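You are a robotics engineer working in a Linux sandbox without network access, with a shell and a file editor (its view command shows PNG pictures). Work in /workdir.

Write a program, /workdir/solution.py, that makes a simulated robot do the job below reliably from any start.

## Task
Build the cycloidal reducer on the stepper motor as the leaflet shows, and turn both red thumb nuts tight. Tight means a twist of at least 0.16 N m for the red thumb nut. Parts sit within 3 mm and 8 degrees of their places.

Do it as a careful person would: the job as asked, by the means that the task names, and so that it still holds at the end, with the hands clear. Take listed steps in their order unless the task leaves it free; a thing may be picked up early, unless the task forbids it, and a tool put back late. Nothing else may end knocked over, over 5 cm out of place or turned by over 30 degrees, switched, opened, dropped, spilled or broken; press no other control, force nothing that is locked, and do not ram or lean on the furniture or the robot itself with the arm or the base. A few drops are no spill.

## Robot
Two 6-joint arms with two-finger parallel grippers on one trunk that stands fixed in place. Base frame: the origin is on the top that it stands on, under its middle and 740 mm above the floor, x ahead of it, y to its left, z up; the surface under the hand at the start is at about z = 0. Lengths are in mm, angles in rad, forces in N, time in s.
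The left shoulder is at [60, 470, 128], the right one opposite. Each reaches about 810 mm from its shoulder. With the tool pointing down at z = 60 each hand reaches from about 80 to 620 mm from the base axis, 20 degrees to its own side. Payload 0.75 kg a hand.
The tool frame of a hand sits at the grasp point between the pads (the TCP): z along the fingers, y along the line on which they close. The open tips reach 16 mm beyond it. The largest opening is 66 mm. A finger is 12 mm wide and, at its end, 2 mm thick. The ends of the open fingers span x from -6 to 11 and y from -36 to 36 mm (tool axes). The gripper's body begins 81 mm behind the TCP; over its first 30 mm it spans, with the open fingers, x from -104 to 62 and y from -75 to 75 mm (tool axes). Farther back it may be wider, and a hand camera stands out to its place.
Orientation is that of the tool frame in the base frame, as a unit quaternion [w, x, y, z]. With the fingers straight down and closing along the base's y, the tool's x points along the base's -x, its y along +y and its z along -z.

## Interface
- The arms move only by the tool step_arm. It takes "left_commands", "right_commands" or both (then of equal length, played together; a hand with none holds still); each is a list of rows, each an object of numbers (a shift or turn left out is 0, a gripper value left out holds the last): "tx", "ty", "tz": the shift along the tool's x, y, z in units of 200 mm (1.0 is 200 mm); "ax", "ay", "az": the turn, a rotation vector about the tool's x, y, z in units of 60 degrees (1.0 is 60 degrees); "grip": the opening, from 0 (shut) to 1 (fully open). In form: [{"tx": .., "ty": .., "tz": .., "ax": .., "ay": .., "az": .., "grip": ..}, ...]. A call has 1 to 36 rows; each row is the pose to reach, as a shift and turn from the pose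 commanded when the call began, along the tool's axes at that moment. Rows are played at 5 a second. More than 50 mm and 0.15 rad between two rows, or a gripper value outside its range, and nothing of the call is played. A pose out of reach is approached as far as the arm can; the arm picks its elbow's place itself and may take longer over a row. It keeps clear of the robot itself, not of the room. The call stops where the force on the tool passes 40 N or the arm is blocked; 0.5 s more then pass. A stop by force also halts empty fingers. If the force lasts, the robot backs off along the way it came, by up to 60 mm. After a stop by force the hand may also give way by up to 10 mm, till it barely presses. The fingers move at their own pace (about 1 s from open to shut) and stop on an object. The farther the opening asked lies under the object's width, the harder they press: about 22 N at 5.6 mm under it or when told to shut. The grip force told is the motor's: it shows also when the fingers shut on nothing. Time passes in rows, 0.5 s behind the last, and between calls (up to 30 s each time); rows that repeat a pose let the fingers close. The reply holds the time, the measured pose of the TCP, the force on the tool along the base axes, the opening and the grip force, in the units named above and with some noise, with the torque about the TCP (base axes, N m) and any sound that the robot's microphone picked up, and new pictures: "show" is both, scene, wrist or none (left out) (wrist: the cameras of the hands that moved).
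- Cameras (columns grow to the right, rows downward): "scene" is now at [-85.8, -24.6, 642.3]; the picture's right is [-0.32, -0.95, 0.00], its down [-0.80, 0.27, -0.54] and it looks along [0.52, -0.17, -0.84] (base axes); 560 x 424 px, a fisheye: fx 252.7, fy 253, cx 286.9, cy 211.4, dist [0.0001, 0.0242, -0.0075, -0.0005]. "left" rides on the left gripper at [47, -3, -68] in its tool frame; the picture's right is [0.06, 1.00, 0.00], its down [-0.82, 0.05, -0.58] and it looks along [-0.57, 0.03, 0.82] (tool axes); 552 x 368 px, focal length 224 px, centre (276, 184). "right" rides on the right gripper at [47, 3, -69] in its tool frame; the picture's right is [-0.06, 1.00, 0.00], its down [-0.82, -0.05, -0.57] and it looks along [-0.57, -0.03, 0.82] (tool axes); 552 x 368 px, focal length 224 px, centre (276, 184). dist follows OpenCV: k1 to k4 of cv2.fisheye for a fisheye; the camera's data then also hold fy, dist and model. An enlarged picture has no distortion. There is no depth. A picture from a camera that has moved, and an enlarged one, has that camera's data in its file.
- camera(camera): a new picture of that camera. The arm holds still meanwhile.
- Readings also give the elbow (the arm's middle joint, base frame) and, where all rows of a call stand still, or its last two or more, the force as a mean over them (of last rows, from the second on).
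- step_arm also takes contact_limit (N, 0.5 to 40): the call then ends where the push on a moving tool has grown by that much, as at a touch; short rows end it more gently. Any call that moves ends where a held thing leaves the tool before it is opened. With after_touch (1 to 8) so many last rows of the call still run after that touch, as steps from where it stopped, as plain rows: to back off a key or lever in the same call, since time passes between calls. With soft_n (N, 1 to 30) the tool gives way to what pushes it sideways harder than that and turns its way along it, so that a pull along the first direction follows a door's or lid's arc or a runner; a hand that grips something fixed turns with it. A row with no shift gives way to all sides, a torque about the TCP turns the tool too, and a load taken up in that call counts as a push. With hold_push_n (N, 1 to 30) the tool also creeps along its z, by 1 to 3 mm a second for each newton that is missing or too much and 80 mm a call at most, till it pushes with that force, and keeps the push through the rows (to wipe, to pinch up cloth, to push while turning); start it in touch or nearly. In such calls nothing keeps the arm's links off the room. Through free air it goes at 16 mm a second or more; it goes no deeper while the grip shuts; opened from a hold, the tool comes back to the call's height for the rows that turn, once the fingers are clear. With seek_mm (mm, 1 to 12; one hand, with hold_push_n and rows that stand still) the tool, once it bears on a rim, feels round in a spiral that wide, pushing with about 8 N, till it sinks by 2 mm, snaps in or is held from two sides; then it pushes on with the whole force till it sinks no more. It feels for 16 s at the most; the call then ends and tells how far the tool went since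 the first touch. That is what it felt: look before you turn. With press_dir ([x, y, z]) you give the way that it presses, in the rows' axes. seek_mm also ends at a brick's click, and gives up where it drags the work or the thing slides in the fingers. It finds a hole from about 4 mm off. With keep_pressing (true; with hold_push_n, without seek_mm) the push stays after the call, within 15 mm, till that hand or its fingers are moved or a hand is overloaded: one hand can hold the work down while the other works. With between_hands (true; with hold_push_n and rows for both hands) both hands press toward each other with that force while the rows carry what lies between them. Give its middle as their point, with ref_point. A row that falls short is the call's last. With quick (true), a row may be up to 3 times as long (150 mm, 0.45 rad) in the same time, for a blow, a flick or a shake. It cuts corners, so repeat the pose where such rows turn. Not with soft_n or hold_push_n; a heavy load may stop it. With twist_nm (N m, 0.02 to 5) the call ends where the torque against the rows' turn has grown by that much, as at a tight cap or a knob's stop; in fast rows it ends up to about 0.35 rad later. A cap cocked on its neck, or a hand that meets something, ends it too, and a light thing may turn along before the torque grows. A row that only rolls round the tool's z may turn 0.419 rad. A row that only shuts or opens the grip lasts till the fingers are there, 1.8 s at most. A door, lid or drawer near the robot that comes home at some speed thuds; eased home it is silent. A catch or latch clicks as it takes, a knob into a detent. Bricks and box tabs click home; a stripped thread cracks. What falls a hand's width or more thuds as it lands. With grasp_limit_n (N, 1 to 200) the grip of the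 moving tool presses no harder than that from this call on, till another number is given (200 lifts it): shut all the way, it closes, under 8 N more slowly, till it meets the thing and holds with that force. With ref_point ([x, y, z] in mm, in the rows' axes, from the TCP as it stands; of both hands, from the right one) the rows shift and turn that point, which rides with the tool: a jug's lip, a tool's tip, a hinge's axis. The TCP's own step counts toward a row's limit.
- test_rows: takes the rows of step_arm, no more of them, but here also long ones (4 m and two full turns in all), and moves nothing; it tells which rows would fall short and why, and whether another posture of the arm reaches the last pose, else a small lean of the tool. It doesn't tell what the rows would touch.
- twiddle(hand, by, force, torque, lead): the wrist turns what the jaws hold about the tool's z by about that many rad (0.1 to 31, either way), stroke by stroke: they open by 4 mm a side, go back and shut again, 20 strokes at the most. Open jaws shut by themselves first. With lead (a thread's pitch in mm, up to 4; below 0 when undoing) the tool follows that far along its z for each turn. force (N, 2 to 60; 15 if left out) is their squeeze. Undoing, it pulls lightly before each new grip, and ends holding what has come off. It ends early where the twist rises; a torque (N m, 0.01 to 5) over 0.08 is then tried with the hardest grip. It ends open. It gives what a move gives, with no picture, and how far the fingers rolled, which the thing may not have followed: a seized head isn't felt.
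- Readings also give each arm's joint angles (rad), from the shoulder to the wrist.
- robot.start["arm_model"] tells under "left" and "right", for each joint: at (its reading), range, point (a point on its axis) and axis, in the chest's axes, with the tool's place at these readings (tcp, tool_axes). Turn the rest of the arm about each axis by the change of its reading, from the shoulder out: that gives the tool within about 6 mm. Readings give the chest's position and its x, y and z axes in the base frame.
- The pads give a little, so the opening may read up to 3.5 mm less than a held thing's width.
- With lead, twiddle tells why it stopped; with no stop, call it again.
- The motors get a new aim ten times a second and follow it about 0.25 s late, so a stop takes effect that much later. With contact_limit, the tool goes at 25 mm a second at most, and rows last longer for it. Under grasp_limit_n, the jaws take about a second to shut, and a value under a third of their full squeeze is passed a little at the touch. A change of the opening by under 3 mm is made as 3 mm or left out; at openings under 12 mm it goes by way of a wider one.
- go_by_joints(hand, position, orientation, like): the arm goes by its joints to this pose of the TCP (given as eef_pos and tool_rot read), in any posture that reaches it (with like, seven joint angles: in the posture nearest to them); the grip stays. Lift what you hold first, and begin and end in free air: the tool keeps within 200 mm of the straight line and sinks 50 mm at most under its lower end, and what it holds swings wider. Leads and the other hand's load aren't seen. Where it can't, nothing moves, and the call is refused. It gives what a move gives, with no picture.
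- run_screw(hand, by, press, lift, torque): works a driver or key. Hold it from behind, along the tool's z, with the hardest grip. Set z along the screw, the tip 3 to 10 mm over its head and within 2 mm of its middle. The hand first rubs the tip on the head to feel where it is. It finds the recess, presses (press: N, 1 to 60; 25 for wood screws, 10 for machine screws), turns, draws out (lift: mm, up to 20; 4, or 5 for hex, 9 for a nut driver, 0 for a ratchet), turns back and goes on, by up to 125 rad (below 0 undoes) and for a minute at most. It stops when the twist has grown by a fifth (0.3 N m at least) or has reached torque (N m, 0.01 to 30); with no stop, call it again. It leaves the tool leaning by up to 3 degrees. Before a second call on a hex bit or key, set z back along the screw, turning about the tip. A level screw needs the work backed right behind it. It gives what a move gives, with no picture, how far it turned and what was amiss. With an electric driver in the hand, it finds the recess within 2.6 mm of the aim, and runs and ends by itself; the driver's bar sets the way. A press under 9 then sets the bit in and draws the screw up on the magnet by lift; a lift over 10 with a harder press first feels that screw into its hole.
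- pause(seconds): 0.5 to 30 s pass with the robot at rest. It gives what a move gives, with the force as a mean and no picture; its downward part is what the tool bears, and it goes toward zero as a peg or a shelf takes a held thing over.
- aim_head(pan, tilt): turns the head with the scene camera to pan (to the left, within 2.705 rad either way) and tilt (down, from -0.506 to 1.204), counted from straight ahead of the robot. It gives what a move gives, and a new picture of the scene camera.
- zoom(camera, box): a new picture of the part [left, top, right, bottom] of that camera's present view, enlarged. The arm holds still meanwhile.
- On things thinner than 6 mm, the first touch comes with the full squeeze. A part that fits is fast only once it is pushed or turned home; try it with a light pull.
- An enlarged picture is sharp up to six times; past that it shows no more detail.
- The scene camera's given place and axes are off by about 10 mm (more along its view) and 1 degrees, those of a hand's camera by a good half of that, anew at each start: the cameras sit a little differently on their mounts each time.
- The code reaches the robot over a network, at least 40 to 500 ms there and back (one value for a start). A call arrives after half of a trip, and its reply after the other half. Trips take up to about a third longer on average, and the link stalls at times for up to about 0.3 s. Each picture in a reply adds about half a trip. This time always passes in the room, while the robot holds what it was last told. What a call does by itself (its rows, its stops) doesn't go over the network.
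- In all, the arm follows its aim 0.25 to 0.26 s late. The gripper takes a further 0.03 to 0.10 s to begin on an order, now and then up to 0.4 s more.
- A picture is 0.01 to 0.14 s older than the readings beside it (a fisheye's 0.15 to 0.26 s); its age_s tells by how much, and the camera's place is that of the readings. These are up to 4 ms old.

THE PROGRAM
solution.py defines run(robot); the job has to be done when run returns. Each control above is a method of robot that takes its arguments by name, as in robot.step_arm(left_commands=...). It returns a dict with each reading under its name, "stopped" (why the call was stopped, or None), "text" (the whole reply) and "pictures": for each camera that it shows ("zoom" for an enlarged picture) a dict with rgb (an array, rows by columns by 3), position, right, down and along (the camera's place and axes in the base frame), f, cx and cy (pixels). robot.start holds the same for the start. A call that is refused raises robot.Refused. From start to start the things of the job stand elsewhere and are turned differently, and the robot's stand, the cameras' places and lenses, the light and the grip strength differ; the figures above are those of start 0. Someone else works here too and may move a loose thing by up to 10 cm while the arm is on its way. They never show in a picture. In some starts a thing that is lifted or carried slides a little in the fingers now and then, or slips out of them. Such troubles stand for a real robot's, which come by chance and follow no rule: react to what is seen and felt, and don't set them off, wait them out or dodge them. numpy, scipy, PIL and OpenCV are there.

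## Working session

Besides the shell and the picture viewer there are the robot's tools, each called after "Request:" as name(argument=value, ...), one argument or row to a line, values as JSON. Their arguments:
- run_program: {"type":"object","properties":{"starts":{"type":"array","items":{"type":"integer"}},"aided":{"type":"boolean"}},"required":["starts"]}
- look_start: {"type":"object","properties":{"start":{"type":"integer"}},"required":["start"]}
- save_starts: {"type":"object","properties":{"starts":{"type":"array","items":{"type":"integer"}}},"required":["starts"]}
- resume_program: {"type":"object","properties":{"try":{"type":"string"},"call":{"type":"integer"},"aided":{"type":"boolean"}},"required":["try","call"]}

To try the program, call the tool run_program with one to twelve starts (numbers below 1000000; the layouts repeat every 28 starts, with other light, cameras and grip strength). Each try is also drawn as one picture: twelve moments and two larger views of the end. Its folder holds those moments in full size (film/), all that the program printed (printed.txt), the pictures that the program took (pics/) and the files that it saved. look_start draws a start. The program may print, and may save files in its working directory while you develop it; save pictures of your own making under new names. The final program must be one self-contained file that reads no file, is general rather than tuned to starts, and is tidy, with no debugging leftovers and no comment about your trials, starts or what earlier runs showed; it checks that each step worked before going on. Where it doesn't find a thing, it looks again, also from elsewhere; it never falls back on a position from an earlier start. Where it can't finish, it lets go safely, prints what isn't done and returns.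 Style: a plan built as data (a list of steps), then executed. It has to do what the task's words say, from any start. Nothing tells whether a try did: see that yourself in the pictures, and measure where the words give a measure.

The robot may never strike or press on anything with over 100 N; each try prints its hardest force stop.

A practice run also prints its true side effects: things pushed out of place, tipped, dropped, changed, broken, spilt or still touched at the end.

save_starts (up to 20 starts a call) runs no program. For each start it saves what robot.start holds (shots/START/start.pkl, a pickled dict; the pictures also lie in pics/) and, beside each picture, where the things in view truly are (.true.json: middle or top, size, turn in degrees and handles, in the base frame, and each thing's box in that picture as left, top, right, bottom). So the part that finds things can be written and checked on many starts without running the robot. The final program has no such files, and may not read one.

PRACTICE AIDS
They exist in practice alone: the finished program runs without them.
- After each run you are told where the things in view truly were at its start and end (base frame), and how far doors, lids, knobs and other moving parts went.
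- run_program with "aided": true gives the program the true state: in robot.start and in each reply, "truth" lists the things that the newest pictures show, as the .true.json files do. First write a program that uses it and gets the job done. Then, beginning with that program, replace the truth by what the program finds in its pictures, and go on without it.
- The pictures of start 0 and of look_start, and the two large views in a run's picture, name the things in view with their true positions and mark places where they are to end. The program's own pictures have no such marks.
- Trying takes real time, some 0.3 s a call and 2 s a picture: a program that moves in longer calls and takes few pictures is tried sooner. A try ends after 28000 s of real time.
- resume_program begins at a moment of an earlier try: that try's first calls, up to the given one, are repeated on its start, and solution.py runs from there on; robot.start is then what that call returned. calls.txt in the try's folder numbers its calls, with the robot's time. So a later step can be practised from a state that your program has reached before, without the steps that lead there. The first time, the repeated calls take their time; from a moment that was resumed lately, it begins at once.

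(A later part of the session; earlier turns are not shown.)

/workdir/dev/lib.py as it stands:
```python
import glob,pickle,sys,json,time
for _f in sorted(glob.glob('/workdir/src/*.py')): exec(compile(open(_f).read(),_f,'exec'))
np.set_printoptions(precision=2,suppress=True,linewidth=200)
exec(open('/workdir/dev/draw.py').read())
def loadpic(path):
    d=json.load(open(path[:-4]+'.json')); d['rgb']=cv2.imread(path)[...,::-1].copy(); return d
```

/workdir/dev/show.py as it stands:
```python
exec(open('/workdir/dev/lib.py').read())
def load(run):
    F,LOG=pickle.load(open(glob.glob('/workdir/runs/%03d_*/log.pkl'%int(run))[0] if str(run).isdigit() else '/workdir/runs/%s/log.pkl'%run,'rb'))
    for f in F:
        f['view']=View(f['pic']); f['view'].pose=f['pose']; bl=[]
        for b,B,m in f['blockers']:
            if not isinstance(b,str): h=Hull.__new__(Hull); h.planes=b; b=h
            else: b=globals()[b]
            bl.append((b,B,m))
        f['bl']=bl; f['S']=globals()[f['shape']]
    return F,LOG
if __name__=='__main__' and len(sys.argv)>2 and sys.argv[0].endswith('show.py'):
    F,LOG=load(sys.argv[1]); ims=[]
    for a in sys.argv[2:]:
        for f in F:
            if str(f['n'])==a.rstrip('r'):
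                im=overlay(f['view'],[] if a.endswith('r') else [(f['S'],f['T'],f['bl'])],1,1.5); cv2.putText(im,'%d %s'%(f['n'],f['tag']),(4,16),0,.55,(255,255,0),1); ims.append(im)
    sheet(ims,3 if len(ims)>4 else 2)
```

Request:
run_program(
  starts=[56,57,58,59,60,61,62,63,64,65],
  aided=true,
)

```text
start 56: the program ran to its end; ended at 415 s after 331 calls; force stops 0; side effects: none; picture: runs/036_start56/film.png
truly, at the start (base frame, mm): roller middle [329.0, 176.0, 8.0], turned 151.0 degrees; roller middle [283.0, 72.0, 8.0], turned 23.0 degrees; roller middle [364.0, 90.0, 8.0], turned 71.0 degrees; roller middle [337.0, -112.0, 8.0], turned 73.0 degrees; roller middle [410.0, 33.0, 8.0], turned 39.0 degrees; lobed disc middle [247.0, 147.0, 10.0], turned -15.0 degrees; output flange middle [298.0, -179.0, 24.0], turned 145.0 degrees; cover middle [233.0, -335.0, 8.0], turned -25.0 degrees; red thumb nut middle [88.0, -300.0, 7.0], turned -45.0 degrees; red thumb nut middle [390.0, -154.0, 7.0], turned 1.0 degrees; leaflet middle [552.0, -62.0, 133.0], turned -85.0 degrees; brass thumb nut middle [265.0, 325.0, 7.0], turned 90.0 degrees; brass thumb nut middle [205.0, 325.0, 7.0], turned 90.0 degrees; toothed rack middle [270.0, 426.0, 16.0], turned 86.0 degrees
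truly, at the end (base frame, mm): roller middle [303.0, 0.0, 68.0], turned 54.0 degrees; roller middle [246.0, -13.0, 68.0], turned -81.0 degrees; roller middle [271.0, 7.0, 68.0], turned -52.0 degrees; lobed disc middle [406.0, 89.0, 10.0], turned -106.0 degrees; output flange middle [298.0, -179.0, 24.0], turned 145.0 degrees; cover middle [233.0, -335.0, 8.0], turned -25.0 degrees; red thumb nut middle [88.0, -300.0, 7.0], turned -45.0 degrees; red thumb nut middle [390.0, -154.0, 7.0], turned 1.0 degrees; toothed rack middle [270.0, 426.0, 16.0], turned 86.0 degrees; cover plate middle [355.0, 425.0, 9.0], turned -2.0 degrees; brass thumb nut middle [265.0, 325.0, 7.0], turned 90.0 degrees; toothed rack middle [194.0, 425.0, 16.0], turned -87.0 degrees; brass thumb nut middle [205.0, 325.0, 7.0], turned 90.0 degrees; leaflet middle [543.0, 590.0, 133.0], turned -90.0 degrees; servo middle [195.0, 730.0, 22.0], turned -84.0 degrees
Not done: set the lobed disc on the cam.
Not done: set the output flange's pins into the disc.
Not done: lay the cover over the flange and the studs.
Not done: start both red thumb nuts on the studs.
Not done: turn both red thumb nuts tight.

start 57: the program ran to its end; ended at 1385 s after 798 calls; force stops 0; side effects: none; picture: runs/036_start57/film.png
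truly, at the start (base frame, mm): roller middle [468.0, 295.0, 8.0], turned 10.0 degrees; roller middle [286.0, -74.0, 8.0], turned 99.0 degrees; roller middle [331.0, 264.0, 8.0], turned 102.0 degrees; roller middle [411.0, -5.0, 8.0], turned 108.0 degrees; roller middle [397.0, 61.0, 8.0], turned -86.0 degrees; lobed disc middle [207.0, 243.0, 10.0], turned 99.0 degrees; output flange middle [332.0, 113.0, 24.0], turned -22.0 degrees; cover middle [265.0, -256.0, 8.0], turned -69.0 degrees; red thumb nut middle [452.0, -272.0, 7.0], turned -169.0 degrees; red thumb nut middle [245.0, 59.0, 7.0], turned -25.0 degrees; brass thumb nut middle [315.0, 375.0, 7.0], turned 90.0 degrees; brass thumb nut middle [255.0, 375.0, 7.0], turned 90.0 degrees; leaflet middle [567.0, 36.0, 133.0], turned -87.0 degrees; toothed rack middle [320.0, 476.0, 16.0], turned 86.0 degrees; cover plate middle [405.0, 475.0, 9.0], turned -2.0 degrees; toothed rack middle [244.0, 475.0, 16.0], turned -87.0 degrees
truly, at the end (base frame, mm): roller middle [321.0, -17.0, 68.0], turned 41.0 degrees; roller middle [296.0, 37.0, 68.0], turned -139.0 degrees; roller middle [354.0, 50.0, 68.0], turned 68.0 degrees; roller middle [321.0, 57.0, 68.0], turned -41.0 degrees; roller middle [368.0, 20.0, 68.0], turned 142.0 degrees; roller middle [296.0, 3.0, 68.0], turned 114.0 degrees; roller middle [354.0, -10.0, 68.0], turned 164.0 degrees; lobed disc middle [333.0, 21.0, 70.0], turned 120.0 degrees; output flange middle [330.0, 20.0, 87.0], turned -119.0 degrees; cover middle [330.0, 19.0, 94.0], turned 90.0 degrees; red thumb nut middle [330.0, -36.0, 97.0], turned -15.0 degrees; red thumb nut middle [330.0, 76.0, 97.0], turned -2.0 degrees; brass thumb nut middle [315.0, 375.0, 7.0], turned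 90.0 degrees; brass thumb nut middle [255.0, 375.0, 7.0], turned 90.0 degrees; toothed rack middle [320.0, 476.0, 16.0], turned 86.0 degrees; toothed rack middle [244.0, 475.0, 16.0], turned -87.0 degrees
The reducer is built, and both nuts are tight.

start 58: the program ran to its end; ended at 1419 s after 821 calls; force stops 0; side effects: none; picture: runs/036_start58/film.png
truly, at the start (base frame, mm): roller middle [329.0, 208.0, 8.0], turned -122.0 degrees; roller middle [376.0, 70.0, 8.0], turned 117.0 degrees; lobed disc middle [307.0, 85.0, 10.0], turned -57.0 degrees; output flange middle [178.0, 12.0, 24.0], turned 48.0 degrees; cover middle [302.0, -280.0, 8.0], turned 136.0 degrees; red thumb nut middle [286.0, -141.0, 7.0], turned 41.0 degrees; red thumb nut middle [332.0, -142.0, 7.0], turned 93.0 degrees; brass thumb nut middle [265.0, 325.0, 7.0], turned 90.0 degrees; brass thumb nut middle [205.0, 325.0, 7.0], turned 90.0 degrees; leaflet middle [548.0, -13.0, 133.0], turned -92.0 degrees; toothed rack middle [271.0, 425.0, 16.0], turned 86.0 degrees; cover plate middle [355.0, 425.0, 9.0], turned -2.0 degrees; toothed rack middle [195.0, 424.0, 16.0], turned -87.0 degrees
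truly, at the end (base frame, mm): roller middle [245.0, -13.0, 68.0], turned -39.0 degrees; roller middle [318.0, -30.0, 68.0], turned -38.0 degrees; roller middle [272.0, -68.0, 68.0], turned -86.0 degrees; roller middle [245.0, -46.0, 68.0], turned 133.0 degrees; roller middle [271.0, 7.0, 68.0], turned 129.0 degrees; roller middle [304.0, 0.0, 68.0], turned -166.0 degrees; roller middle [304.0, -60.0, 68.0], turned 65.0 degrees; lobed disc middle [283.0, -29.0, 70.0], turned 59.0 degrees; output flange middle [280.0, -30.0, 87.0], turned -1.0 degrees; cover middle [280.0, -30.0, 94.0], turned 90.0 degrees; red thumb nut middle [280.0, 26.0, 97.0], turned 47.0 degrees; red thumb nut middle [280.0, -86.0, 97.0], turned 118.0 degrees; toothed rack middle [271.0, 425.0, 16.0], turned 86.0 degrees; cover plate middle [355.0, 425.0, 9.0], turned -2.0 degrees; brass thumb nut middle [265.0, 325.0, 7.0], turned 90.0 degrees; toothed rack middle [195.0, 424.0, 16.0], turned -87.0 degrees
The reducer is built, and both nuts are tight.

start 59: the program ran to its end; ended at 918 s after 645 calls; force stops 0; side effects: none; picture: runs/036_start59/film.png
truly, at the start (base frame, mm): roller middle [263.0, 139.0, 8.0], turned 73.0 degrees; roller middle [204.0, 84.0, 8.0], turned 112.0 degrees; roller middle [305.0, 136.0, 8.0], turned -35.0 degrees; roller middle [205.0, 1.0, 8.0], turned 93.0 degrees; roller middle [416.0, -82.0, 8.0], turned 89.0 degrees; roller middle [131.0, 255.0, 8.0], turned 151.0 degrees; lobed disc middle [392.0, 203.0, 10.0], turned -4.0 degrees; output flange middle [297.0, 199.0, 24.0], turned 5.0 degrees; cover middle [341.0, -201.0, 8.0], turned -137.0 degrees; red thumb nut middle [171.0, -196.0, 7.0], turned -149.0 degrees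; red thumb nut middle [217.0, -168.0, 7.0], turned 167.0 degrees; leaflet middle [566.0, 38.0, 133.0], turned -88.0 degrees; brass thumb nut middle [265.0, 375.0, 7.0], turned 90.0 degrees; brass thumb nut middle [205.0, 375.0, 7.0], turned 90.0 degrees; toothed rack middle [271.0, 475.0, 16.0], turned 86.0 degrees; cover plate middle [355.0, 475.0, 9.0], turned -2.0 degrees
truly, at the end (base frame, mm): roller middle [303.0, 50.0, 68.0], turned 158.0 degrees; roller middle [304.0, -10.0, 68.0], turned 67.0 degrees; roller middle [246.0, 36.0, 68.0], turned -36.0 degrees; roller middle [245.0, 4.0, 68.0], turned -94.0 degrees; roller middle [271.0, 57.0, 68.0], turned 154.0 degrees; roller middle [318.0, 20.0, 68.0], turned -24.0 degrees; roller middle [272.0, -17.0, 68.0], turned 141.0 degrees; lobed disc middle [283.0, 20.0, 70.0], turned 180.0 degrees; output flange middle [280.0, 20.0, 87.0], turned 57.0 degrees; cover middle [280.0, 21.0, 94.0], turned -91.0 degrees; red thumb nut middle [-76.0, -158.0, 7.0], turned -155.0 degrees; red thumb nut middle [280.0, -36.0, 103.0], turned 104.0 degrees; brass thumb nut middle [265.0, 375.0, 7.0], turned 90.0 degrees; toothed rack middle [271.0, 475.0, 16.0], turned 86.0 degrees; brass thumb nut middle [205.0, 375.0, 7.0], turned 90.0 degrees; cover plate middle [355.0, 475.0, 9.0], turned -2.0 degrees
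Not done: start both red thumb nuts on the studs.
Not done: turn both red thumb nuts tight.

start 60: the program ran to its end; ended at 1558 s after 957 calls; force stops 0; side effects: none; picture: runs/036_start60/film.png
truly, at the start (base frame, mm): roller middle [190.0, 192.0, 8.0], turned 153.0 degrees; roller middle [404.0, 188.0, 8.0], turned -10.0 degrees; roller middle [302.0, 143.0, 8.0], turned 109.0 degrees; roller middle [222.0, -40.0, 8.0], turned 11.0 degrees; lobed disc middle [427.0, -15.0, 10.0], turned -91.0 degrees; output flange middle [439.0, 121.0, 24.0], turned -150.0 degrees; cover middle [398.0, -159.0, 8.0], turned -90.0 degrees; red thumb nut middle [154.0, -26.0, 7.0], turned 169.0 degrees; red thumb nut middle [262.0, -26.0, 7.0], turned 38.0 degrees; brass thumb nut middle [315.0, 375.0, 7.0], turned 90.0 degrees; brass thumb nut middle [255.0, 375.0, 7.0], turned 90.0 degrees; toothed rack middle [321.0, 475.0, 16.0], turned 86.0 degrees; cover plate middle [405.0, 475.0, 9.0], turned -2.0 degrees; leaflet middle [611.0, -36.0, 133.0], turned -87.0 degrees; toothed rack middle [245.0, 474.0, 16.0], turned -87.0 degrees
truly, at the end (base frame, mm): roller middle [321.0, 57.0, 68.0], turned -97.0 degrees; roller middle [353.0, -10.0, 68.0], turned 70.0 degrees; roller middle [296.0, 4.0, 68.0], turned -115.0 degrees; roller middle [296.0, 37.0, 68.0], turned 34.0 degrees; roller middle [368.0, 20.0, 68.0], turned 67.0 degrees; roller middle [321.0, -17.0, 68.0], turned 12.0 degrees; roller middle [354.0, 50.0, 68.0], turned -26.0 degrees; lobed disc middle [332.0, 20.0, 70.0], turned -59.0 degrees; output flange middle [330.0, 19.0, 87.0], turned 119.0 degrees; cover middle [330.0, 19.0, 94.0], turned 90.0 degrees;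 red thumb nut middle [330.0, 76.0, 97.0], turned 159.0 degrees; red thumb nut middle [330.0, -36.0, 97.0], turned 38.0 degrees; brass thumb nut middle [255.0, 375.0, 7.0], turned 90.0 degrees; toothed rack middle [321.0, 475.0, 16.0], turned 86.0 degrees; brass thumb nut middle [315.0, 375.0, 7.0], turned 90.0 degrees; toothed rack middle [245.0, 474.0, 16.0], turned -87.0 degrees
The reducer is built, and both nuts are tight.

start 61: the program ran to its end; ended at 1742 s after 1116 calls; force stops 0; side effects: none; picture: runs/036_start61/film.png
truly, at the start (base frame, mm): roller middle [268.0, -178.0, 8.0], turned -112.0 degrees; roller middle [429.0, 173.0, 8.0], turned -10.0 degrees; roller middle [300.0, 38.0, 8.0], turned -126.0 degrees; roller middle [423.0, 23.0, 8.0], turned -10.0 degrees; roller middle [242.0, -97.0, 8.0], turned 118.0 degrees; roller middle [402.0, 115.0, 8.0], turned -161.0 degrees; lobed disc middle [434.0, -202.0, 10.0], turned -179.0 degrees; output flange middle [68.0, -251.0, 24.0], turned -153.0 degrees; cover middle [277.0, -299.0, 8.0], turned -74.0 degrees; red thumb nut middle [342.0, 19.0, 7.0], turned -47.0 degrees; red thumb nut middle [154.0, -55.0, 7.0], turned -171.0 degrees; leaflet middle [602.0, -27.0, 133.0], turned -91.0 degrees; brass thumb nut middle [315.0, 275.0, 7.0], turned 90.0 degrees; brass thumb nut middle [255.0, 275.0, 7.0], turned 90.0 degrees; toothed rack middle [321.0, 375.0, 16.0], turned 86.0 degrees; cover plate middle [405.0, 375.0, 9.0], turned -2.0 degrees
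truly, at the end (base frame, mm): roller middle [368.0, -80.0, 68.0], turned 174.0 degrees; roller middle [296.0, -64.0, 68.0], turned -23.0 degrees; roller middle [354.0, -110.0, 68.0], turned -173.0 degrees; roller middle [296.0, -97.0, 68.0], turned -21.0 degrees; roller middle [354.0, -50.0, 68.0], turned -157.0 degrees; roller middle [321.0, -118.0, 68.0], turned 36.0 degrees; roller middle [322.0, -43.0, 68.0], turned 53.0 degrees; lobed disc middle [333.0, -80.0, 70.0], turned 120.0 degrees; output flange middle [330.0, -81.0, 87.0], turned -179.0 degrees; cover middle [330.0, -81.0, 94.0], turned -90.0 degrees; red thumb nut middle [330.0, -136.0, 97.0], turned -107.0 degrees; red thumb nut middle [330.0, -24.0, 97.0], turned -169.0 degrees; toothed rack middle [245.0, 374.0, 16.0], turned -87.0 degrees; toothed rack middle [321.0, 375.0, 16.0], turned 86.0 degrees; cover plate middle [405.0, 375.0, 9.0], turned -2.0 degrees; brass thumb nut middle [255.0, 275.0, 7.0], turned 90.0 degrees
The reducer is built, and both nuts are tight.

start 62: the program ran to its end; ended at 1489 s after 883 calls; force stops 0; side effects: none; picture: runs/036_start62/film.png
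truly, at the start (base frame, mm): roller middle [374.0, 325.0, 8.0], turned -15.0 degrees; roller middle [427.0, -56.0, 8.0], turned -39.0 degrees; roller middle [391.0, 91.0, 8.0], turned 124.0 degrees; roller middle [247.0, 6.0, 8.0], turned -112.0 degrees; roller middle [305.0, 145.0, 8.0], turned 13.0 degrees; roller middle [373.0, -83.0, 8.0], turned 105.0 degrees; lobed disc middle [401.0, 177.0, 10.0], turned 21.0 degrees; output flange middle [105.0, -37.0, 24.0], turned -16.0 degrees; cover middle [308.0, -356.0, 8.0], turned -73.0 degrees; red thumb nut middle [76.0, -206.0, 7.0], turned -127.0 degrees; red thumb nut middle [243.0, 43.0, 7.0], turned -171.0 degrees; leaflet middle [577.0, -52.0, 133.0], turned -95.0 degrees; brass thumb nut middle [315.0, 375.0, 7.0], turned 90.0 degrees; brass thumb nut middle [255.0, 375.0, 7.0], turned 90.0 degrees; toothed rack middle [321.0, 475.0, 16.0], turned 86.0 degrees; cover plate middle [405.0, 475.0, 9.0], turned -2.0 degrees
truly, at the end (base frame, mm): roller middle [321.0, 57.0, 68.0], turned 130.0 degrees; roller middle [295.0, 4.0, 68.0], turned -26.0 degrees; roller middle [322.0, -17.0, 68.0], turned -85.0 degrees; roller middle [354.0, -10.0, 68.0], turned -117.0 degrees; roller middle [368.0, 20.0, 68.0], turned -161.0 degrees; roller middle [354.0, 50.0, 68.0], turned 87.0 degrees; lobed disc middle [333.0, 20.0, 70.0], turned 60.0 degrees; output flange middle [330.0, 19.0, 87.0], turned 120.0 degrees; cover middle [331.0, 19.0, 94.0], turned 90.0 degrees; red thumb nut middle [330.0, -36.0, 97.0], turned -2.0 degrees; red thumb nut middle [330.0, 76.0, 97.0], turned 44.0 degrees; brass thumb nut middle [315.0, 375.0, 7.0], turned 90.0 degrees; brass thumb nut middle [255.0, 375.0, 7.0], turned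 90.0 degrees; toothed rack middle [321.0, 475.0, 16.0], turned 86.0 degrees; toothed rack middle [245.0, 474.0, 16.0], turned -87.0 degrees; cover plate middle [405.0, 475.0, 9.0], turned -2.0 degrees
The reducer is built, and both nuts are tight.

start 63: the program ran to its end; ended at 1434 s after 900 calls; force stops 0; side effects: none; picture: runs/036_start63/film.png
truly, at the start (base frame, mm): roller middle [281.0, 90.0, 8.0], turned -18.0 degrees; roller middle [305.0, 270.0, 8.0], turned -106.0 degrees; roller middle [267.0, 162.0, 8.0], turned 115.0 degrees; roller middle [408.0, -17.0, 8.0], turned 1.0 degrees; roller middle [239.0, 52.0, 8.0], turned -4.0 degrees; lobed disc middle [342.0, 184.0, 10.0], turned -67.0 degrees; output flange middle [227.0, -62.0, 24.0], turned 169.0 degrees; cover middle [374.0, -245.0, 8.0], turned 114.0 degrees; red thumb nut middle [62.0, -133.0, 7.0], turned 15.0 degrees; red thumb nut middle [244.0, -240.0, 7.0], turned 19.0 degrees; brass thumb nut middle [315.0, 325.0, 7.0], turned 90.0 degrees; brass thumb nut middle [255.0, 325.0, 7.0], turned 90.0 degrees; toothed rack middle [321.0, 425.0, 16.0], turned 86.0 degrees; leaflet middle [609.0, -80.0, 133.0], turned -90.0 degrees; cover plate middle [405.0, 425.0, 9.0], turned -2.0 degrees; toothed rack middle [245.0, 424.0, 16.0], turned -87.0 degrees
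truly, at the end (base frame, mm): roller middle [296.0, -13.0, 68.0], turned -112.0 degrees; roller middle [354.0, 0.0, 68.0], turned -103.0 degrees; roller middle [321.0, 8.0, 68.0], turned -153.0 degrees; roller middle [296.0, -46.0, 68.0], turned -168.0 degrees; roller middle [354.0, -60.0, 68.0], turned -23.0 degrees; roller middle [368.0, -30.0, 68.0], turned 17.0 degrees; roller middle [321.0, -68.0, 68.0], turned 177.0 degrees; lobed disc middle [333.0, -30.0, 70.0], turned 60.0 degrees; output flange middle [330.0, -30.0, 87.0], turned 0.0 degrees; cover middle [330.0, -30.0, 94.0], turned 90.0 degrees; red thumb nut middle [330.0, -86.0, 97.0], turned 158.0 degrees; red thumb nut middle [330.0, 26.0, 97.0], turned 102.0 degrees; toothed rack middle [321.0, 425.0, 16.0], turned 86.0 degrees; brass thumb nut middle [315.0, 325.0, 7.0], turned 90.0 degrees; toothed rack middle [245.0, 424.0, 16.0], turned -87.0 degrees; brass thumb nut middle [255.0, 325.0, 7.0], turned 90.0 degrees
The reducer is built, and both nuts are tight.

start 64: the program ran to its end; ended at 1245 s after 784 calls; force stops 0; side effects: none; picture: runs/036_start64/film.png
truly, at the start (base frame, mm): roller middle [285.0, 217.0, 8.0], turned -3.0 degrees; roller middle [400.0, 119.0, 8.0], turned 117.0 degrees; roller middle [403.0, 162.0, 8.0], turned 10.0 degrees; lobed disc middle [187.0, 181.0, 10.0], turned -96.0 degrees; output flange middle [151.0, -155.0, 24.0], turned -62.0 degrees; cover middle [334.0, -152.0, 8.0], turned -96.0 degrees; red thumb nut middle [202.0, -249.0, 7.0], turned 113.0 degrees; red thumb nut middle [424.0, -39.0, 7.0], turned -89.0 degrees; leaflet middle [557.0, -18.0, 133.0], turned -88.0 degrees; brass thumb nut middle [265.0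, 375.0, 7.0], turned 90.0 degrees; toothed rack middle [270.0, 476.0, 16.0], turned 86.0 degrees; cover plate middle [355.0, 475.0, 9.0], turned -2.0 degrees
truly, at the end (base frame, mm): roller middle [304.0, -9.0, 68.0], turned 5.0 degrees; roller middle [304.0, 50.0, 68.0], turned 86.0 degrees; roller middle [271.0, -17.0, 68.0], turned 64.0 degrees; roller middle [271.0, 58.0, 68.0], turned 177.0 degrees; roller middle [318.0, 20.0, 68.0], turned 162.0 degrees; roller middle [245.0, 37.0, 68.0], turned -83.0 degrees; lobed disc middle [283.0, 20.0, 70.0], turned -1.0 degrees; output flange middle [281.0, 20.0, 87.0], turned -121.0 degrees; cover middle [280.0, 20.0, 94.0], turned -90.0 degrees; red thumb nut middle [280.0, -36.0, 97.0], turned -130.0 degrees; red thumb nut middle [280.0, 76.0, 97.0], turned -78.0 degrees; brass thumb nut middle [265.0, 375.0, 7.0], turned 90.0 degrees; toothed rack middle [270.0, 476.0, 16.0], turned 86.0 degrees; brass thumb nut middle [205.0, 375.0, 7.0], turned 90.0 degrees; cover plate middle [355.0, 475.0, 9.0], turned -2.0 degrees; toothed rack middle [194.0, 475.0, 16.0], turned -87.0 degrees
The reducer is built, and both nuts are tight.

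start 65: the program ran to its end; ended at 1626 s after 875 calls; force stops 0; side effects: none; picture: runs/036_start65/film.png
truly, at the start (base frame, mm): roller middle [195.0, 88.0, 8.0], turned -169.0 degrees; roller middle [315.0, 163.0, 8.0], turned 89.0 degrees; roller middle [392.0, 150.0, 8.0], turned 25.0 degrees; roller middle [323.0, 280.0, 8.0], turned -32.0 degrees; roller middle [177.0, -151.0, 8.0], turned 15.0 degrees; roller middle [398.0, -7.0, 8.0], turned -94.0 degrees; lobed disc middle [181.0, -67.0, 10.0], turned 9.0 degrees; output flange middle [80.0, -216.0, 24.0], turned 2.0 degrees; cover middle [369.0, -215.0, 8.0], turned 49.0 degrees; red thumb nut middle [296.0, -326.0, 7.0], turned -19.0 degrees; red thumb nut middle [173.0, 2.0, 7.0], turned 78.0 degrees; leaflet middle [566.0, 53.0, 133.0], turned -89.0 degrees; brass thumb nut middle [265.0, 375.0, 7.0], turned 90.0 degrees; brass thumb nut middle [205.0, 375.0, 7.0], turned 90.0 degrees; toothed rack middle [271.0, 475.0, 16.0], turned 86.0 degrees; cover plate middle [355.0, 475.0, 9.0], turned -2.0 degrees
truly, at the end (base frame, mm): roller middle [272.0, -17.0, 68.0], turned 174.0 degrees; roller middle [246.0, 4.0, 68.0], turned -52.0 degrees; roller middle [304.0, -10.0, 68.0], turned -146.0 degrees; roller middle [304.0, 50.0, 68.0], turned 128.0 degrees; roller middle [271.0, 57.0, 68.0], turned 82.0 degrees; roller middle [318.0, 21.0, 68.0], turned -55.0 degrees; roller middle [245.0, 36.0, 68.0], turned 11.0 degrees; lobed disc middle [283.0, 20.0, 70.0], turned -60.0 degrees; output flange middle [280.0, 20.0, 87.0], turned -60.0 degrees; cover middle [280.0, 21.0, 94.0], turned 90.0 degrees; red thumb nut middle [280.0, -36.0, 97.0], turned 173.0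 degrees; red thumb nut middle [280.0, 76.0, 97.0], turned -122.0 degrees; toothed rack middle [271.0, 475.0, 16.0], turned 86.0 degrees; brass thumb nut middle [265.0, 375.0, 7.0], turned 90.0 degrees; brass thumb nut middle [205.0, 375.0, 7.0], turned 90.0 degrees; cover plate middle [355.0, 475.0, 9.0], turned -2.0 degrees
The reducer is built, and both nuts are tight.
```

```bash
cd /workdir; cat > dev/ev.sh <<'EOF'
#!/bin/bash
# ev.sh RUN [start] : events
for d in /workdir/runs/$1_start${2:-*}; do echo "== ${d##*/}"; grep -E "DROP|TROUBLE|STOPPED|found|madeout 0.[0-6]" $d/log.txt | sed 's/ F \[.*//; s/ d \[.*//; s/ motor \[.*//; s/red thumb //; s/TROUBLE/!/; s/step_arm //; s/; the commanded.*//' | grep -v "stopped on its way" | cut -c1-130 | tr -s ' ' | tr '\n' ';'; echo; done
EOF
chmod +x dev/ev.sh; dev/ev.sh 036
```

```text
== 036_start56
[259] DROP lobed disc [277.64 -42.75 107.17];[270] l found lobed disc [400.41 76.76 18.12] slant 0;[273] ! the lobed disc is not where it was;[281] l found lobed disc [400.56 77.22 18.01] slant 0;[284] ! the lobed disc is not where it was;[292] l found lobed disc [399.51 78.2 17.74] slant 0;[295] ! the lobed disc is not where it was;[303] l found lobed disc [400.47 77.29 17.94] slant 0;[306] ! the lobed disc is not where it was;[314] l found lobed disc [401.51 76.85 18.8 ] slant 0;[317] ! the lobed disc is not where it was;[325] l found lobed disc [399.73 77.14 17.9 ] slant 0;[328] ! the lobed disc is not where it was;
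== 036_start57
[52] DROP roller [359.6 25.69 73.88];[63] l found roller [360.29 27.22 66.76] slant 1;[290] ! the output flange is not where it was;[298] l found output flange [373.94 120.9 22.18] slant 0;[322] DROP output flange [322.73 27.41 79.46];[333] l found output flange [321.07 25.46 85.28] slant 0;[349] DROP cover [205.51 -91.35 17.25];
== 036_start58
[156] DROP roller [290.75 -8.2 82.35];[167] r found roller [291.56 -8.04 67.38] slant 1;[175] ! the roller is not where it was;[183] l found roller [332.12 18.98 5.5 ] slant 2;[200] DROP roller [290.89 -67.65 103.03];[212] l found roller [429.22 121.54 6.2 ] slant 2;[277] ! the roller sits badly in the left hand;[439] DROP cover [269.39 -35.84 118.01];[449] r found cover [267.41 -38.19 94.31] slant 0;[470] DROP nut [266.92 -94.24 94.26];
== 036_start59
[265] DROP lobed disc [271.24 31.98 117.38];[276] l found lobed disc [420.17 204.66 9.3 ] slant 0;[340] DROP output flange [273.72 31.98 62. ];[396] DROP cover [292.43 2.47 122.86];[407] ! the cover is not where it was;[414] ! the cover is not where it was;[421] ! the cover is not where it was;[429] ! the cover is not where it was;[436] ! the cover is not where it was;[499] DROP nut [272.75 -21.91 111.97];[521] l madeout 0.00 0 f1019;[550] DROP nut [245.36 -79.01 115.86];[561] r found nut [237.48 -97.1 6.13] slant 2;[626] l found nut [ -81.42 -144.9 6.71] slant 0;[627] ! the right hand finds no clear way;[630] ! the right hand finds no clear way;[633] ! the right hand finds no clear way;[636] ! the right hand finds no clear way;[639] ! the right hand finds no clear way;[642] ! the right hand finds no clear way;[645] ! the right hand finds no clear way;
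== 036_start60
[153] DROP roller [313.95 48.57 106.98];[164] l found roller [229.68 97.34 9.07] slant 91;[189] l found roller [176.04 71.08 4.87] slant 1;[334] DROP lobed disc [166.06 92.23 100.82];[345] l found lobed disc [168.66 92.58 6.29] slant 1;[449] STOPPED: stopped in row 3 (left hand): the held thing left the tool;[517] l found nut [205.55 14.92 5.23] slant 0;[534] DROP nut [339.98 63.4 102.34];[559] DROP nut [336.84 58.31 128.82];[569] l found nut [317.69 44.26 97. ] slant 1;[589] r found nut [189.34 -47.04 6.36] slant 1;
== 036_start61
[149] ! the roller is not where it was;[157] l found roller [486.1 139.5 6.56] slant 1;[415] DROP output flange [330.55 -87.97 71.9 ];[419] STOPPED: stopped in row 6 (right hand): the held thing left the tool;[428] r found output flange [327.56 -84.18 98.18] slant 20;[450] l found output flange [205.93 -2.67 23.6 ] slant 1;[578] DROP nut [ 311.88 -111.59 132.8 ];[589] r found nut [232.73 -64.39 6.49] slant 1;
== 036_start62
[114] ! the roller is not where it was;[122] l found roller [415.32 30.85 5.64] slant 1;[173] DROP roller [290.76 -0.38 93.49];[185] l found roller [178.93 56.76 6.71] slant 1;[361] DROP output flange [292.04 5.21 117.75];[371] r found output flange [232.92 -13.78 21.57] slant 1;[419] DROP cover [204.98 -70.54 111.02];[490] DROP nut [212.53 -67.35 124.07];[501] r found nut [ 155.19 -100.12 4.85] slant 1;
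== 036_start63
[68] DROP roller [331.13 108.47 121.17];[79] l found roller [330.53 155.34 6.37] slant 1;[216] DROP roller [346.2 11.4 76.59];[227] l found roller [344.32 13.65 67.21] slant 1;[422] DROP nut [321.56 -72.55 111.49];[435] r found nut [407.15 -73.61 7.71] slant 179;[457] l found nut [192.53 4.56 10.96] slant 90;[478] r found nut [195.48 1.89 5.79] slant 0;[489] DROP nut [ 95.06 -118.47 114.99];[501] r found nut [ 26.54 -172.21 6.12] slant 1;[705] ! the right hand does not settle round the nut;
== 036_start64
[250] DROP lobed disc [288.27 24.16 82.56];[262] l found lobed disc [286.65 23. 69.03] slant 0;[285] DROP output flange [ 154.75 -150.04 100. ];[295] r found output flange [ 155.66 -151. 23.19] slant 1;[367] DROP nut [ 223.08 -212.08 111.1 ];[378] r found nut [ 211.32 -233.14 5.88] slant 1;[438] DROP nut [228.78 -18.74 135.58];[448] r found nut [212.03 -34.66 7.04] slant 1;
== 036_start65
[172] DROP roller [247.82 25.29 93.66];[184] l found roller [247.45 25.02 68.34] slant 1;[199] DROP roller [327.06 88.12 114.43];[210] l found roller [346.14 102.65 9.76] slant 90;[235] r found roller [397.79 -1.79 7.18] slant 1;[297] ! the lobed disc is not where it was;[306] r found lobed disc [126.98 -51.23 8.1 ] slant 0;[392] DROP output flange [280.9 5.16 60.38];
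```

```bash
cd /workdir; grep -E "world" runs/036_start56/log.txt | tail -1 | sed 's/rol([^)]*)//g'; sed -n '/^\[396\] DROP/,/^\[47[0-9]\]/p' runs/036_start59/log.txt | sed 's/sd \[[^]]*\]//; s/rol([^)]*)//g; s/ F \[.*//' | grep -v CHECK | cut -c1-170 | head -50; echo; sed -n '/^\[43[0-9]\]/,/^\[47[0-9]\]/p' runs/036_start60/log.txt | sed 's/sd \[[^]]*\]//; s/rol([^)]*)//g' | grep -v CHECK | cut -c1-190 | head -30
```

```text
[325] world cov(233,-335,8/0) lob(406,89,10/180) out(298,-179,24/0) red(88,-300,7/0) red(390,-154,7/0)       
[396] DROP cover [292.43   2.47 122.86] motor [272.46  32.98]
[397] TROUBLE the right arm was stopped on its way
[404] parts red(164,-184) red(210,-156) cov(325,-56)
[404] world cov(329,-69,14/7) lob(283,20,70/0) out(280,20,87/0) red(171,-196,7/0) red(217,-168,7/0)       
[404] r relay cover [325.41 -56.48] 2.3272 0.15 [144. -84.] 0.0
[406] r part 0.51 215 f223 d [-5.34  2.88  3.91] [  0.21  -0.11 133.26]  T:c-116/7
[407] r part 0.35 149 f372 d [-1.8   0.27  2.29] [-0.07 -0.19  0.39]  T:c-116/7
[407] TROUBLE the cover is not where it was
[412] parts red(164,-184) red(210,-156) cov(326,-56)
[412] world cov(329,-69,14/7) lob(283,20,70/0) out(280,20,87/0) red(171,-196,7/0) red(217,-168,7/0)       
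[412] r relay cover [326.36 -56.68] 2.3346 0.15 [144. -84.] 0.0
[414] r part 0.49 213 f223 d [-6.22  3.45  4.74] [  0.24  -0.13 132.86]  T:c-116/7
[414] TROUBLE the cover is not where it was
[419] parts red(164,-184) red(210,-156) cov(325,-56)
[419] world cov(329,-69,14/7) lob(283,20,70/0) out(280,20,87/0) red(171,-196,7/0) red(217,-168,7/0)       
[419] r choice cover [325.99 -56.78] -1.4841
[421] r part 0.43 179 f223 d [5.18 1.88 3.51] [-0.1   0.03 77.07]  T:c-116/7
[421] TROUBLE the cover is not where it was
[426] parts red(164,-184) red(210,-156) cov(327,-56)
[426] world cov(329,-69,14/7) lob(283,20,70/0) out(280,20,87/0) red(171,-196,7/0) red(217,-168,7/0)       
[426] r choice cover [327.33 -56.84] -1.5834
[428] r part 0.55 217 f223 d [-6.14  3.03  4.94] [  0.01  -0.18 132.47]  T:c-116/7
[429] r part 0.37 149 f371 d [-0.59 -1.27  2.99] [ -0.23  -0.09 179.44]  T:c-116/7
[429] TROUBLE the cover is not where it was
[434] parts red(164,-184) red(210,-156) cov(325,-56)
[434] world cov(329,-69,14/7) lob(283,20,70/0) out(280,20,87/0) red(171,-196,7/0) red(217,-168,7/0)       
[434] r choice cover [325.77 -56.82] -1.4764
[436] r part 0.48 189 f223 d [4.74 0.91 5.1 ] [-0.06 -0.04 83.17]  T:c-116/7
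[436] TROUBLE the cover is not where it was
[441] parts red(164,-184) red(210,-156) cov(325,-56)
[441] world cov(329,-69,14/7) lob(283,20,70/0) out(280,20,87/0) red(171,-196,7/0) red(217,-168,7/0)       
[441] r relay cover [325.06 -56.52] -0.8117 -0.3 [144. -84.] 0.0
[443] r part 0.61 213 f223 d [-4.35  1.69  4.66] [  0.14  -0.12 136.04]  T:c-116/7
[444] r part 0.54 186 f377 d [ 0.36 -0.61  4.6 ] [-0.07 -0.22 -0.43]  T:c-116/7
[447] r part 0.56 191 f223 d [0.48 0.06 3.23] [-0.41  0.04 -0.09]  T:c-116/7
[448] r part 0.50 172 f318 d [ 1.16 -0.52  4.23] [-0.07 -0.21  0.49]  T:c-116/7
[453] r grasp [-1.87 -0.04 23.84]
[455] r load 0.66 221 f223 d [ 1.69 -0.69  1.61] [-1.21 -2.77 -0.85]  in-hand [ 0.36 -0.04 22.85] axis [14.2   0.26] T:c-116/8
[459] r load 0.47 151 f223 d [ 0.61 -0.3   0.39] [ 1.59  2.43 -0.27]  in-hand [ 1.11  0.01 22.63] axis [16.93  0.85] T:c150/16
[459] r load 0.91 290 f223 d [-0.01 -0.    0.05] [ 0.05  0.02 -0.01]  in-hand [-2.24  0.16 22.21] axis [29.01 -0.14] T:c150/16
[461] r down [0.99 0.38 1.37] 0.0
[463] r choice cover [144.16 -82.95] -0.1286
[467] r part 0.86 368 f223 d [-2.9  -8.66  1.29] [-0.16 -0.15 -0.01]  T:c150/0
[468] r part 0.85 337 f409 d [-0.07  0.7   1.48] [   0.17    0.04 -179.77]  T:c150/0
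[470] r part 0.94 363 f223 d [ 0.2  -0.3   0.24] [ 0.25  0.12 -0.02]  T:c150/0

[430] r load 0.87 340 f373 d [-0.11  0.16 -0.38] [ 0.08  0.01 -0.03]  in-hand [ 1.72  0.08 22.83] axis [ 0.59 -0.35] T:c-1/1
[432] r down [ 0.67 -1.36  0.58] 0.0 F [ 0.9 -0.2  6.4] gap 34.4
[434] l choice cover [ 217.36 -107.33] 2.7473 F [ 5.7 -1.1  4.5] gap 31.7
[439] l part 0.91 398 f223 d [-4.21  2.75 -2.93] [ 0.32 -0.35  0.06]  T:c0/0
[440] l part 0.85 351 f437 d [ 0.27  1.05 -2.84] [ 0.27 -0.44  0.02]  T:c0/0
[442] l part 0.91 397 f223 d [ 0.51 -0.69 -0.82] [ 0.39 -0.23  0.16]  T:c0/0
[443] l part 0.87 355 f386 d [ 0.3   1.2  -2.39] [ 0.26 -0.1  -0.03]  T:c0/0
[448] l grasp [ 3.03 -0.03 26.69] F [ 2.2 -6.1  1.6] gap 34.4
[449] step_arm STOPPED: stopped in row 3 (left hand): the held thing left the tool; the commanded pose is now the measured one
[449] step_arm TEXT stopped in row 3 (left hand): the held thing left the tool; the commanded pose is now the measured one
[449] TROUBLE the left arm was stopped on its way
[457] parts red(166,-39) red?(207,14) cov(213,-113)
[457] world cov(202,-102,8/0) lob(332,20,70/0) out(330,20,87/0) red(154,-26,7/0) red(194,28,7/0)       
[457] r relay cover [ 213.81 -113.87] 1.9809 0.0 [ 216. -108.] 0.0 F [4.1 2.9 3.4] gap 52.4
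[459] r part 0.91 398 f223 d [ 1.63 -0.96 -0.07] [ 0.26 -0.4  -0.96]  T:c0/0
[460] r part 0.85 371 f460 d [-0.06 -0.1   0.16] [ -0.6   -0.31 179.67]  T:c0/0
[463] r part 0.93 398 f223 d [ 0.65 -0.09 -0.69] [-0.2   0.36  0.31]  T:c0/0
[464] r part 0.86 371 f415 d [-0.26 -0.11 -0.48] [-0.25  0.24 -0.28]  T:c0/0
[468] r grasp [ 2.79 -0.   22.94] F [ 1.9  7.6 -0.6] gap 34.4
[471] r load 0.80 334 f380 d [-0.82 -0.27  0.41] [-0.41  0.52  0.25]  in-hand [ 1.93 -0.07 22.54] axis [ 0.45 -0.17] T:c-1/0
```

```bash
cd /workdir; cat dev/calls.py; python3 dev/calls.py 036_start60 435 450 left v | cut -c1-220; python3 dev/show.py 036_start60 439 442 443 442r
```

```text
# calls.py FOLDER first last side : joints, commands and readings of calls
import sys,pickle,numpy as np
np.set_printoptions(precision=3,suppress=True,linewidth=220)
exec(open('/workdir/dev/lib.py').read())
np.set_printoptions(precision=3,suppress=True,linewidth=220)
F,L=pickle.load(open('/workdir/runs/%s/log.pkl'%sys.argv[1],'rb')); s=sys.argv[4]
for n in range(int(sys.argv[2]),int(sys.argv[3])+1):
    name,kw,r=L[n]
    if s+'_eef_pos' not in r: print(n,name); continue
    rows=kw.get(s+'_commands',[])
    print(n,name[:4],len(rows),'t%.1f'%r['t'],np.array(r[s+'_joint angles'])[JOINTS],r[s+'_eef_pos'],'F',r[s+'_force'],'M',r[s+'_wrist_torque'],'gap',r[s+'_finger_gap'])
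    if len(sys.argv)>5:
        for w in rows: print('     ',np.array([w[k] for k in('tx','ty','tz')])*200,np.array([w[k] for k in('ax','ay','az')])*np.pi/3,round(w['grip']*66,1))
435 step 0 t566.6 [ 0.246 -0.443  1.883 -0.037  1.695  0.176] [279.2, 422.4, 263.9] F [1.2, -0.9, 0.4] M [-0.02, 0.03, -0.07] gap 31.7
436 step 0 t567.5 [ 0.246 -0.443  1.883 -0.037  1.695  0.176] [279.2, 422.4, 263.9] F [1.0, 0.0, 1.3] M [-0.01, 0.07, -0.02] gap 31.7
437 step 24 t573.2 [ 1.154  0.749  0.759 -0.031  1.616 -1.855] [289.1, -31.0, 126.5] F [-6.8, 15.2, -4.4] M [-0.07, -0.01, 0.06] gap 51.7
      [-14.691 -15.464  -5.867] [ 0.002 -0.015  0.137] 52.0
      [-27.293 -28.29   -7.636] [ 0.003 -0.016  0.26 ] 52.0
      [-39.328 -42.175  -8.708] [ 0.004 -0.017  0.382] 52.0
      [-50.698 -57.089  -9.082] [ 0.004 -0.019  0.504] 52.0
      [-61.31  -72.989  -8.755] [ 0.005 -0.021  0.626] 52.0
      [-71.072 -89.829  -7.728] [ 0.005 -0.022  0.749] 52.0
      [ -79.898 -107.55    -6.002] [ 0.005 -0.024  0.871] 52.0
      [ -87.705 -126.088   -3.582] [ 0.006 -0.026  0.993] 52.0
      [ -94.416 -145.372   -0.471] [ 0.006 -0.028  1.115] 52.0
      [ -99.958 -165.323    3.324] [ 0.005 -0.03   1.237] 52.0
      [-104.268 -185.855    7.795] [ 0.005 -0.033  1.36 ] 52.0
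      [-107.287 -206.878   12.933] [ 0.005 -0.035  1.482] 52.0
      [-108.964 -228.296   18.728] [ 0.004 -0.037  1.604] 52.0
      [-109.258 -250.007   25.167] [ 0.003 -0.04   1.726] 52.0
      [-108.132 -271.908   32.239] [ 0.002 -0.043  1.849] 52.0
      [-105.563 -293.891   39.927] [ 0.001 -0.046  1.971] 52.0
      [-101.532 -315.845   48.216] [-0.    -0.049  2.093] 52.0
      [ -96.033 -337.659   57.09 ] [-0.002 -0.052  2.215] 52.0
      [ -89.067 -359.219   66.53 ] [-0.003 -0.055  2.337] 52.0
      [ -80.644 -380.413   76.515] [-0.006 -0.058  2.46 ] 52.0
      [ -70.784 -401.129   87.027] [-0.008 -0.062  2.582] 52.0
      [ -59.517 -421.255   98.042] [-0.011 -0.066  2.704] 52.0
      [ -46.881 -440.684  109.539] [-0.014 -0.07   2.826] 52.0
      [ -32.922 -459.309  121.492] [-0.017 -0.074  2.948] 52.0
438 step 7 t575.3 [ 1.342  0.997  0.531 -0.031  1.606 -2.281] [199.1, -98.7, 54.2] F [-4.5, 17.3, -0.6] M [0.09, 0.03, 0.08] gap 51.7
      [-18.415  13.841  12.98 ] [-0.002 -0.001  0.122] 52.0
      [-37.821  26.448  26.297] [-0.004 -0.002  0.244] 52.0
      [-58.129  37.747  39.922] [-0.005 -0.003  0.367] 52.0
      [-79.246  47.668  53.825] [-0.007 -0.004  0.489] 52.0
      [-101.07    56.152   67.973] [-0.009 -0.004  0.611] 52.0
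      [-101.07    56.152   67.973] [-0.009 -0.004  0.611] 52.0
      [-101.07    56.152   67.973] [-0.009 -0.004  0.611] 52.0
439 camera
440 zoom
441 step 4 t578.4 [ 1.342  1.031  0.548 -0.035  1.552 -2.276] [200.2, -103.1, 29.4] F [0.7, 0.4, 2.2] M [0.1, -0.02, -0.07] gap 51.7
      [-3.182 -0.546 13.025] [ 0.014 -0.011 -0.003] 52.0
      [-2.903  0.796 20.914] [ 0.013 -0.01  -0.005] 52.0
      [-2.624  2.141 28.803] [ 0.012 -0.009 -0.007] 52.0
      [-2.624  2.141 28.803] [ 0.012 -0.009 -0.007] 52.0
442 camera
443 zoom
444 step 3 t580.4 [ 1.344  1.038  0.583 -0.033  1.51  -2.272] [199.7, -103.7, 14.3] F [2.3, -6.1, 3.2] M [0.14, -0.07, -0.06] gap 51.7
      [-0.235  0.38   6.773] [-0.002  0.     0.001] 52.0
      [-0.687  0.596 12.85 ] [-0.004 -0.    -0.001] 52.0
      [-0.687  0.596 12.85 ] [-0.004 -0.    -0.001] 52.0
445 step 2 t581.5 [ 1.339  1.033  0.597 -0.033  1.503 -2.269] [202.1, -102.2, 13.5] F [4.5, -14.2, -2.4] M [-0.09, -0.04, -0.09] gap 51.7
      [  8.726  -4.148 -15.305] [-0.018  0.017 -0.016] 52.0
      [  8.726  -4.148 -15.305] [-0.018  0.017 -0.016] 52.0
446 step 2 t582.6 [ 1.34   1.033  0.578 -0.031  1.517 -2.267] [201.0, -103.8, 19.1] F [-0.4, 4.7, -4.8] M [-0.05, -0.11, 0.03] gap 51.7
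      [-4.1    8.316 -6.508] [-0.014  0.011  0.014] 52.0
      [-4.1    8.316 -6.508] [-0.014  0.011  0.014] 52.0
447 step 2 t583.6 [ 1.344  1.028  0.595 -0.031  1.501 -2.272] [199.2, -104.3, 17.2] F [4.8, -20.9, -0.6] M [0.04, -0.02, 0.08] gap 51.7
      [-2.663 -1.686  4.371] [ 0.01  -0.007  0.01 ] 52.0
      [-2.663 -1.686  4.371] [ 0.01  -0.007  0.01 ] 52.0
448 step 2 t585.1 [ 1.344  1.026  0.59  -0.031  1.51  -2.272] [198.8, -103.7, 19.3] F [2.2, -6.1, 1.6] M [-0.05, -0.03, 0.02] gap 34.4
      [0. 0. 0.] [0. 0. 0.] 0.0
      [0. 0. 0.] [0. 0. 0.] 0.0
449 step 3 t587.0 [ 1.346  1.028  0.534 -0.033  1.571 -2.272] [197.6, -102.6, 35.0] F [-4.0, 16.7, -1.8] M [-0.11, 0.02, 0.02] gap 0.0
      [  1.877   1.997 -16.537] [-0.011  0.007 -0.002] 0.0
      [-0.238 -0.111 -8.647] [ 0.012 -0.012 -0.002] 0.0
      [-0.238 -0.111 -8.647] [ 0.012 -0.012 -0.002] 0.0
450 go_b 0 t587.9 [ 1.346  1.028  0.532 -0.033  1.574 -2.272] [197.7, -102.8, 35.8] F [-1.9, 6.5, -1.2] M [-0.02, 0.05, -0.02] gap 0.0
```

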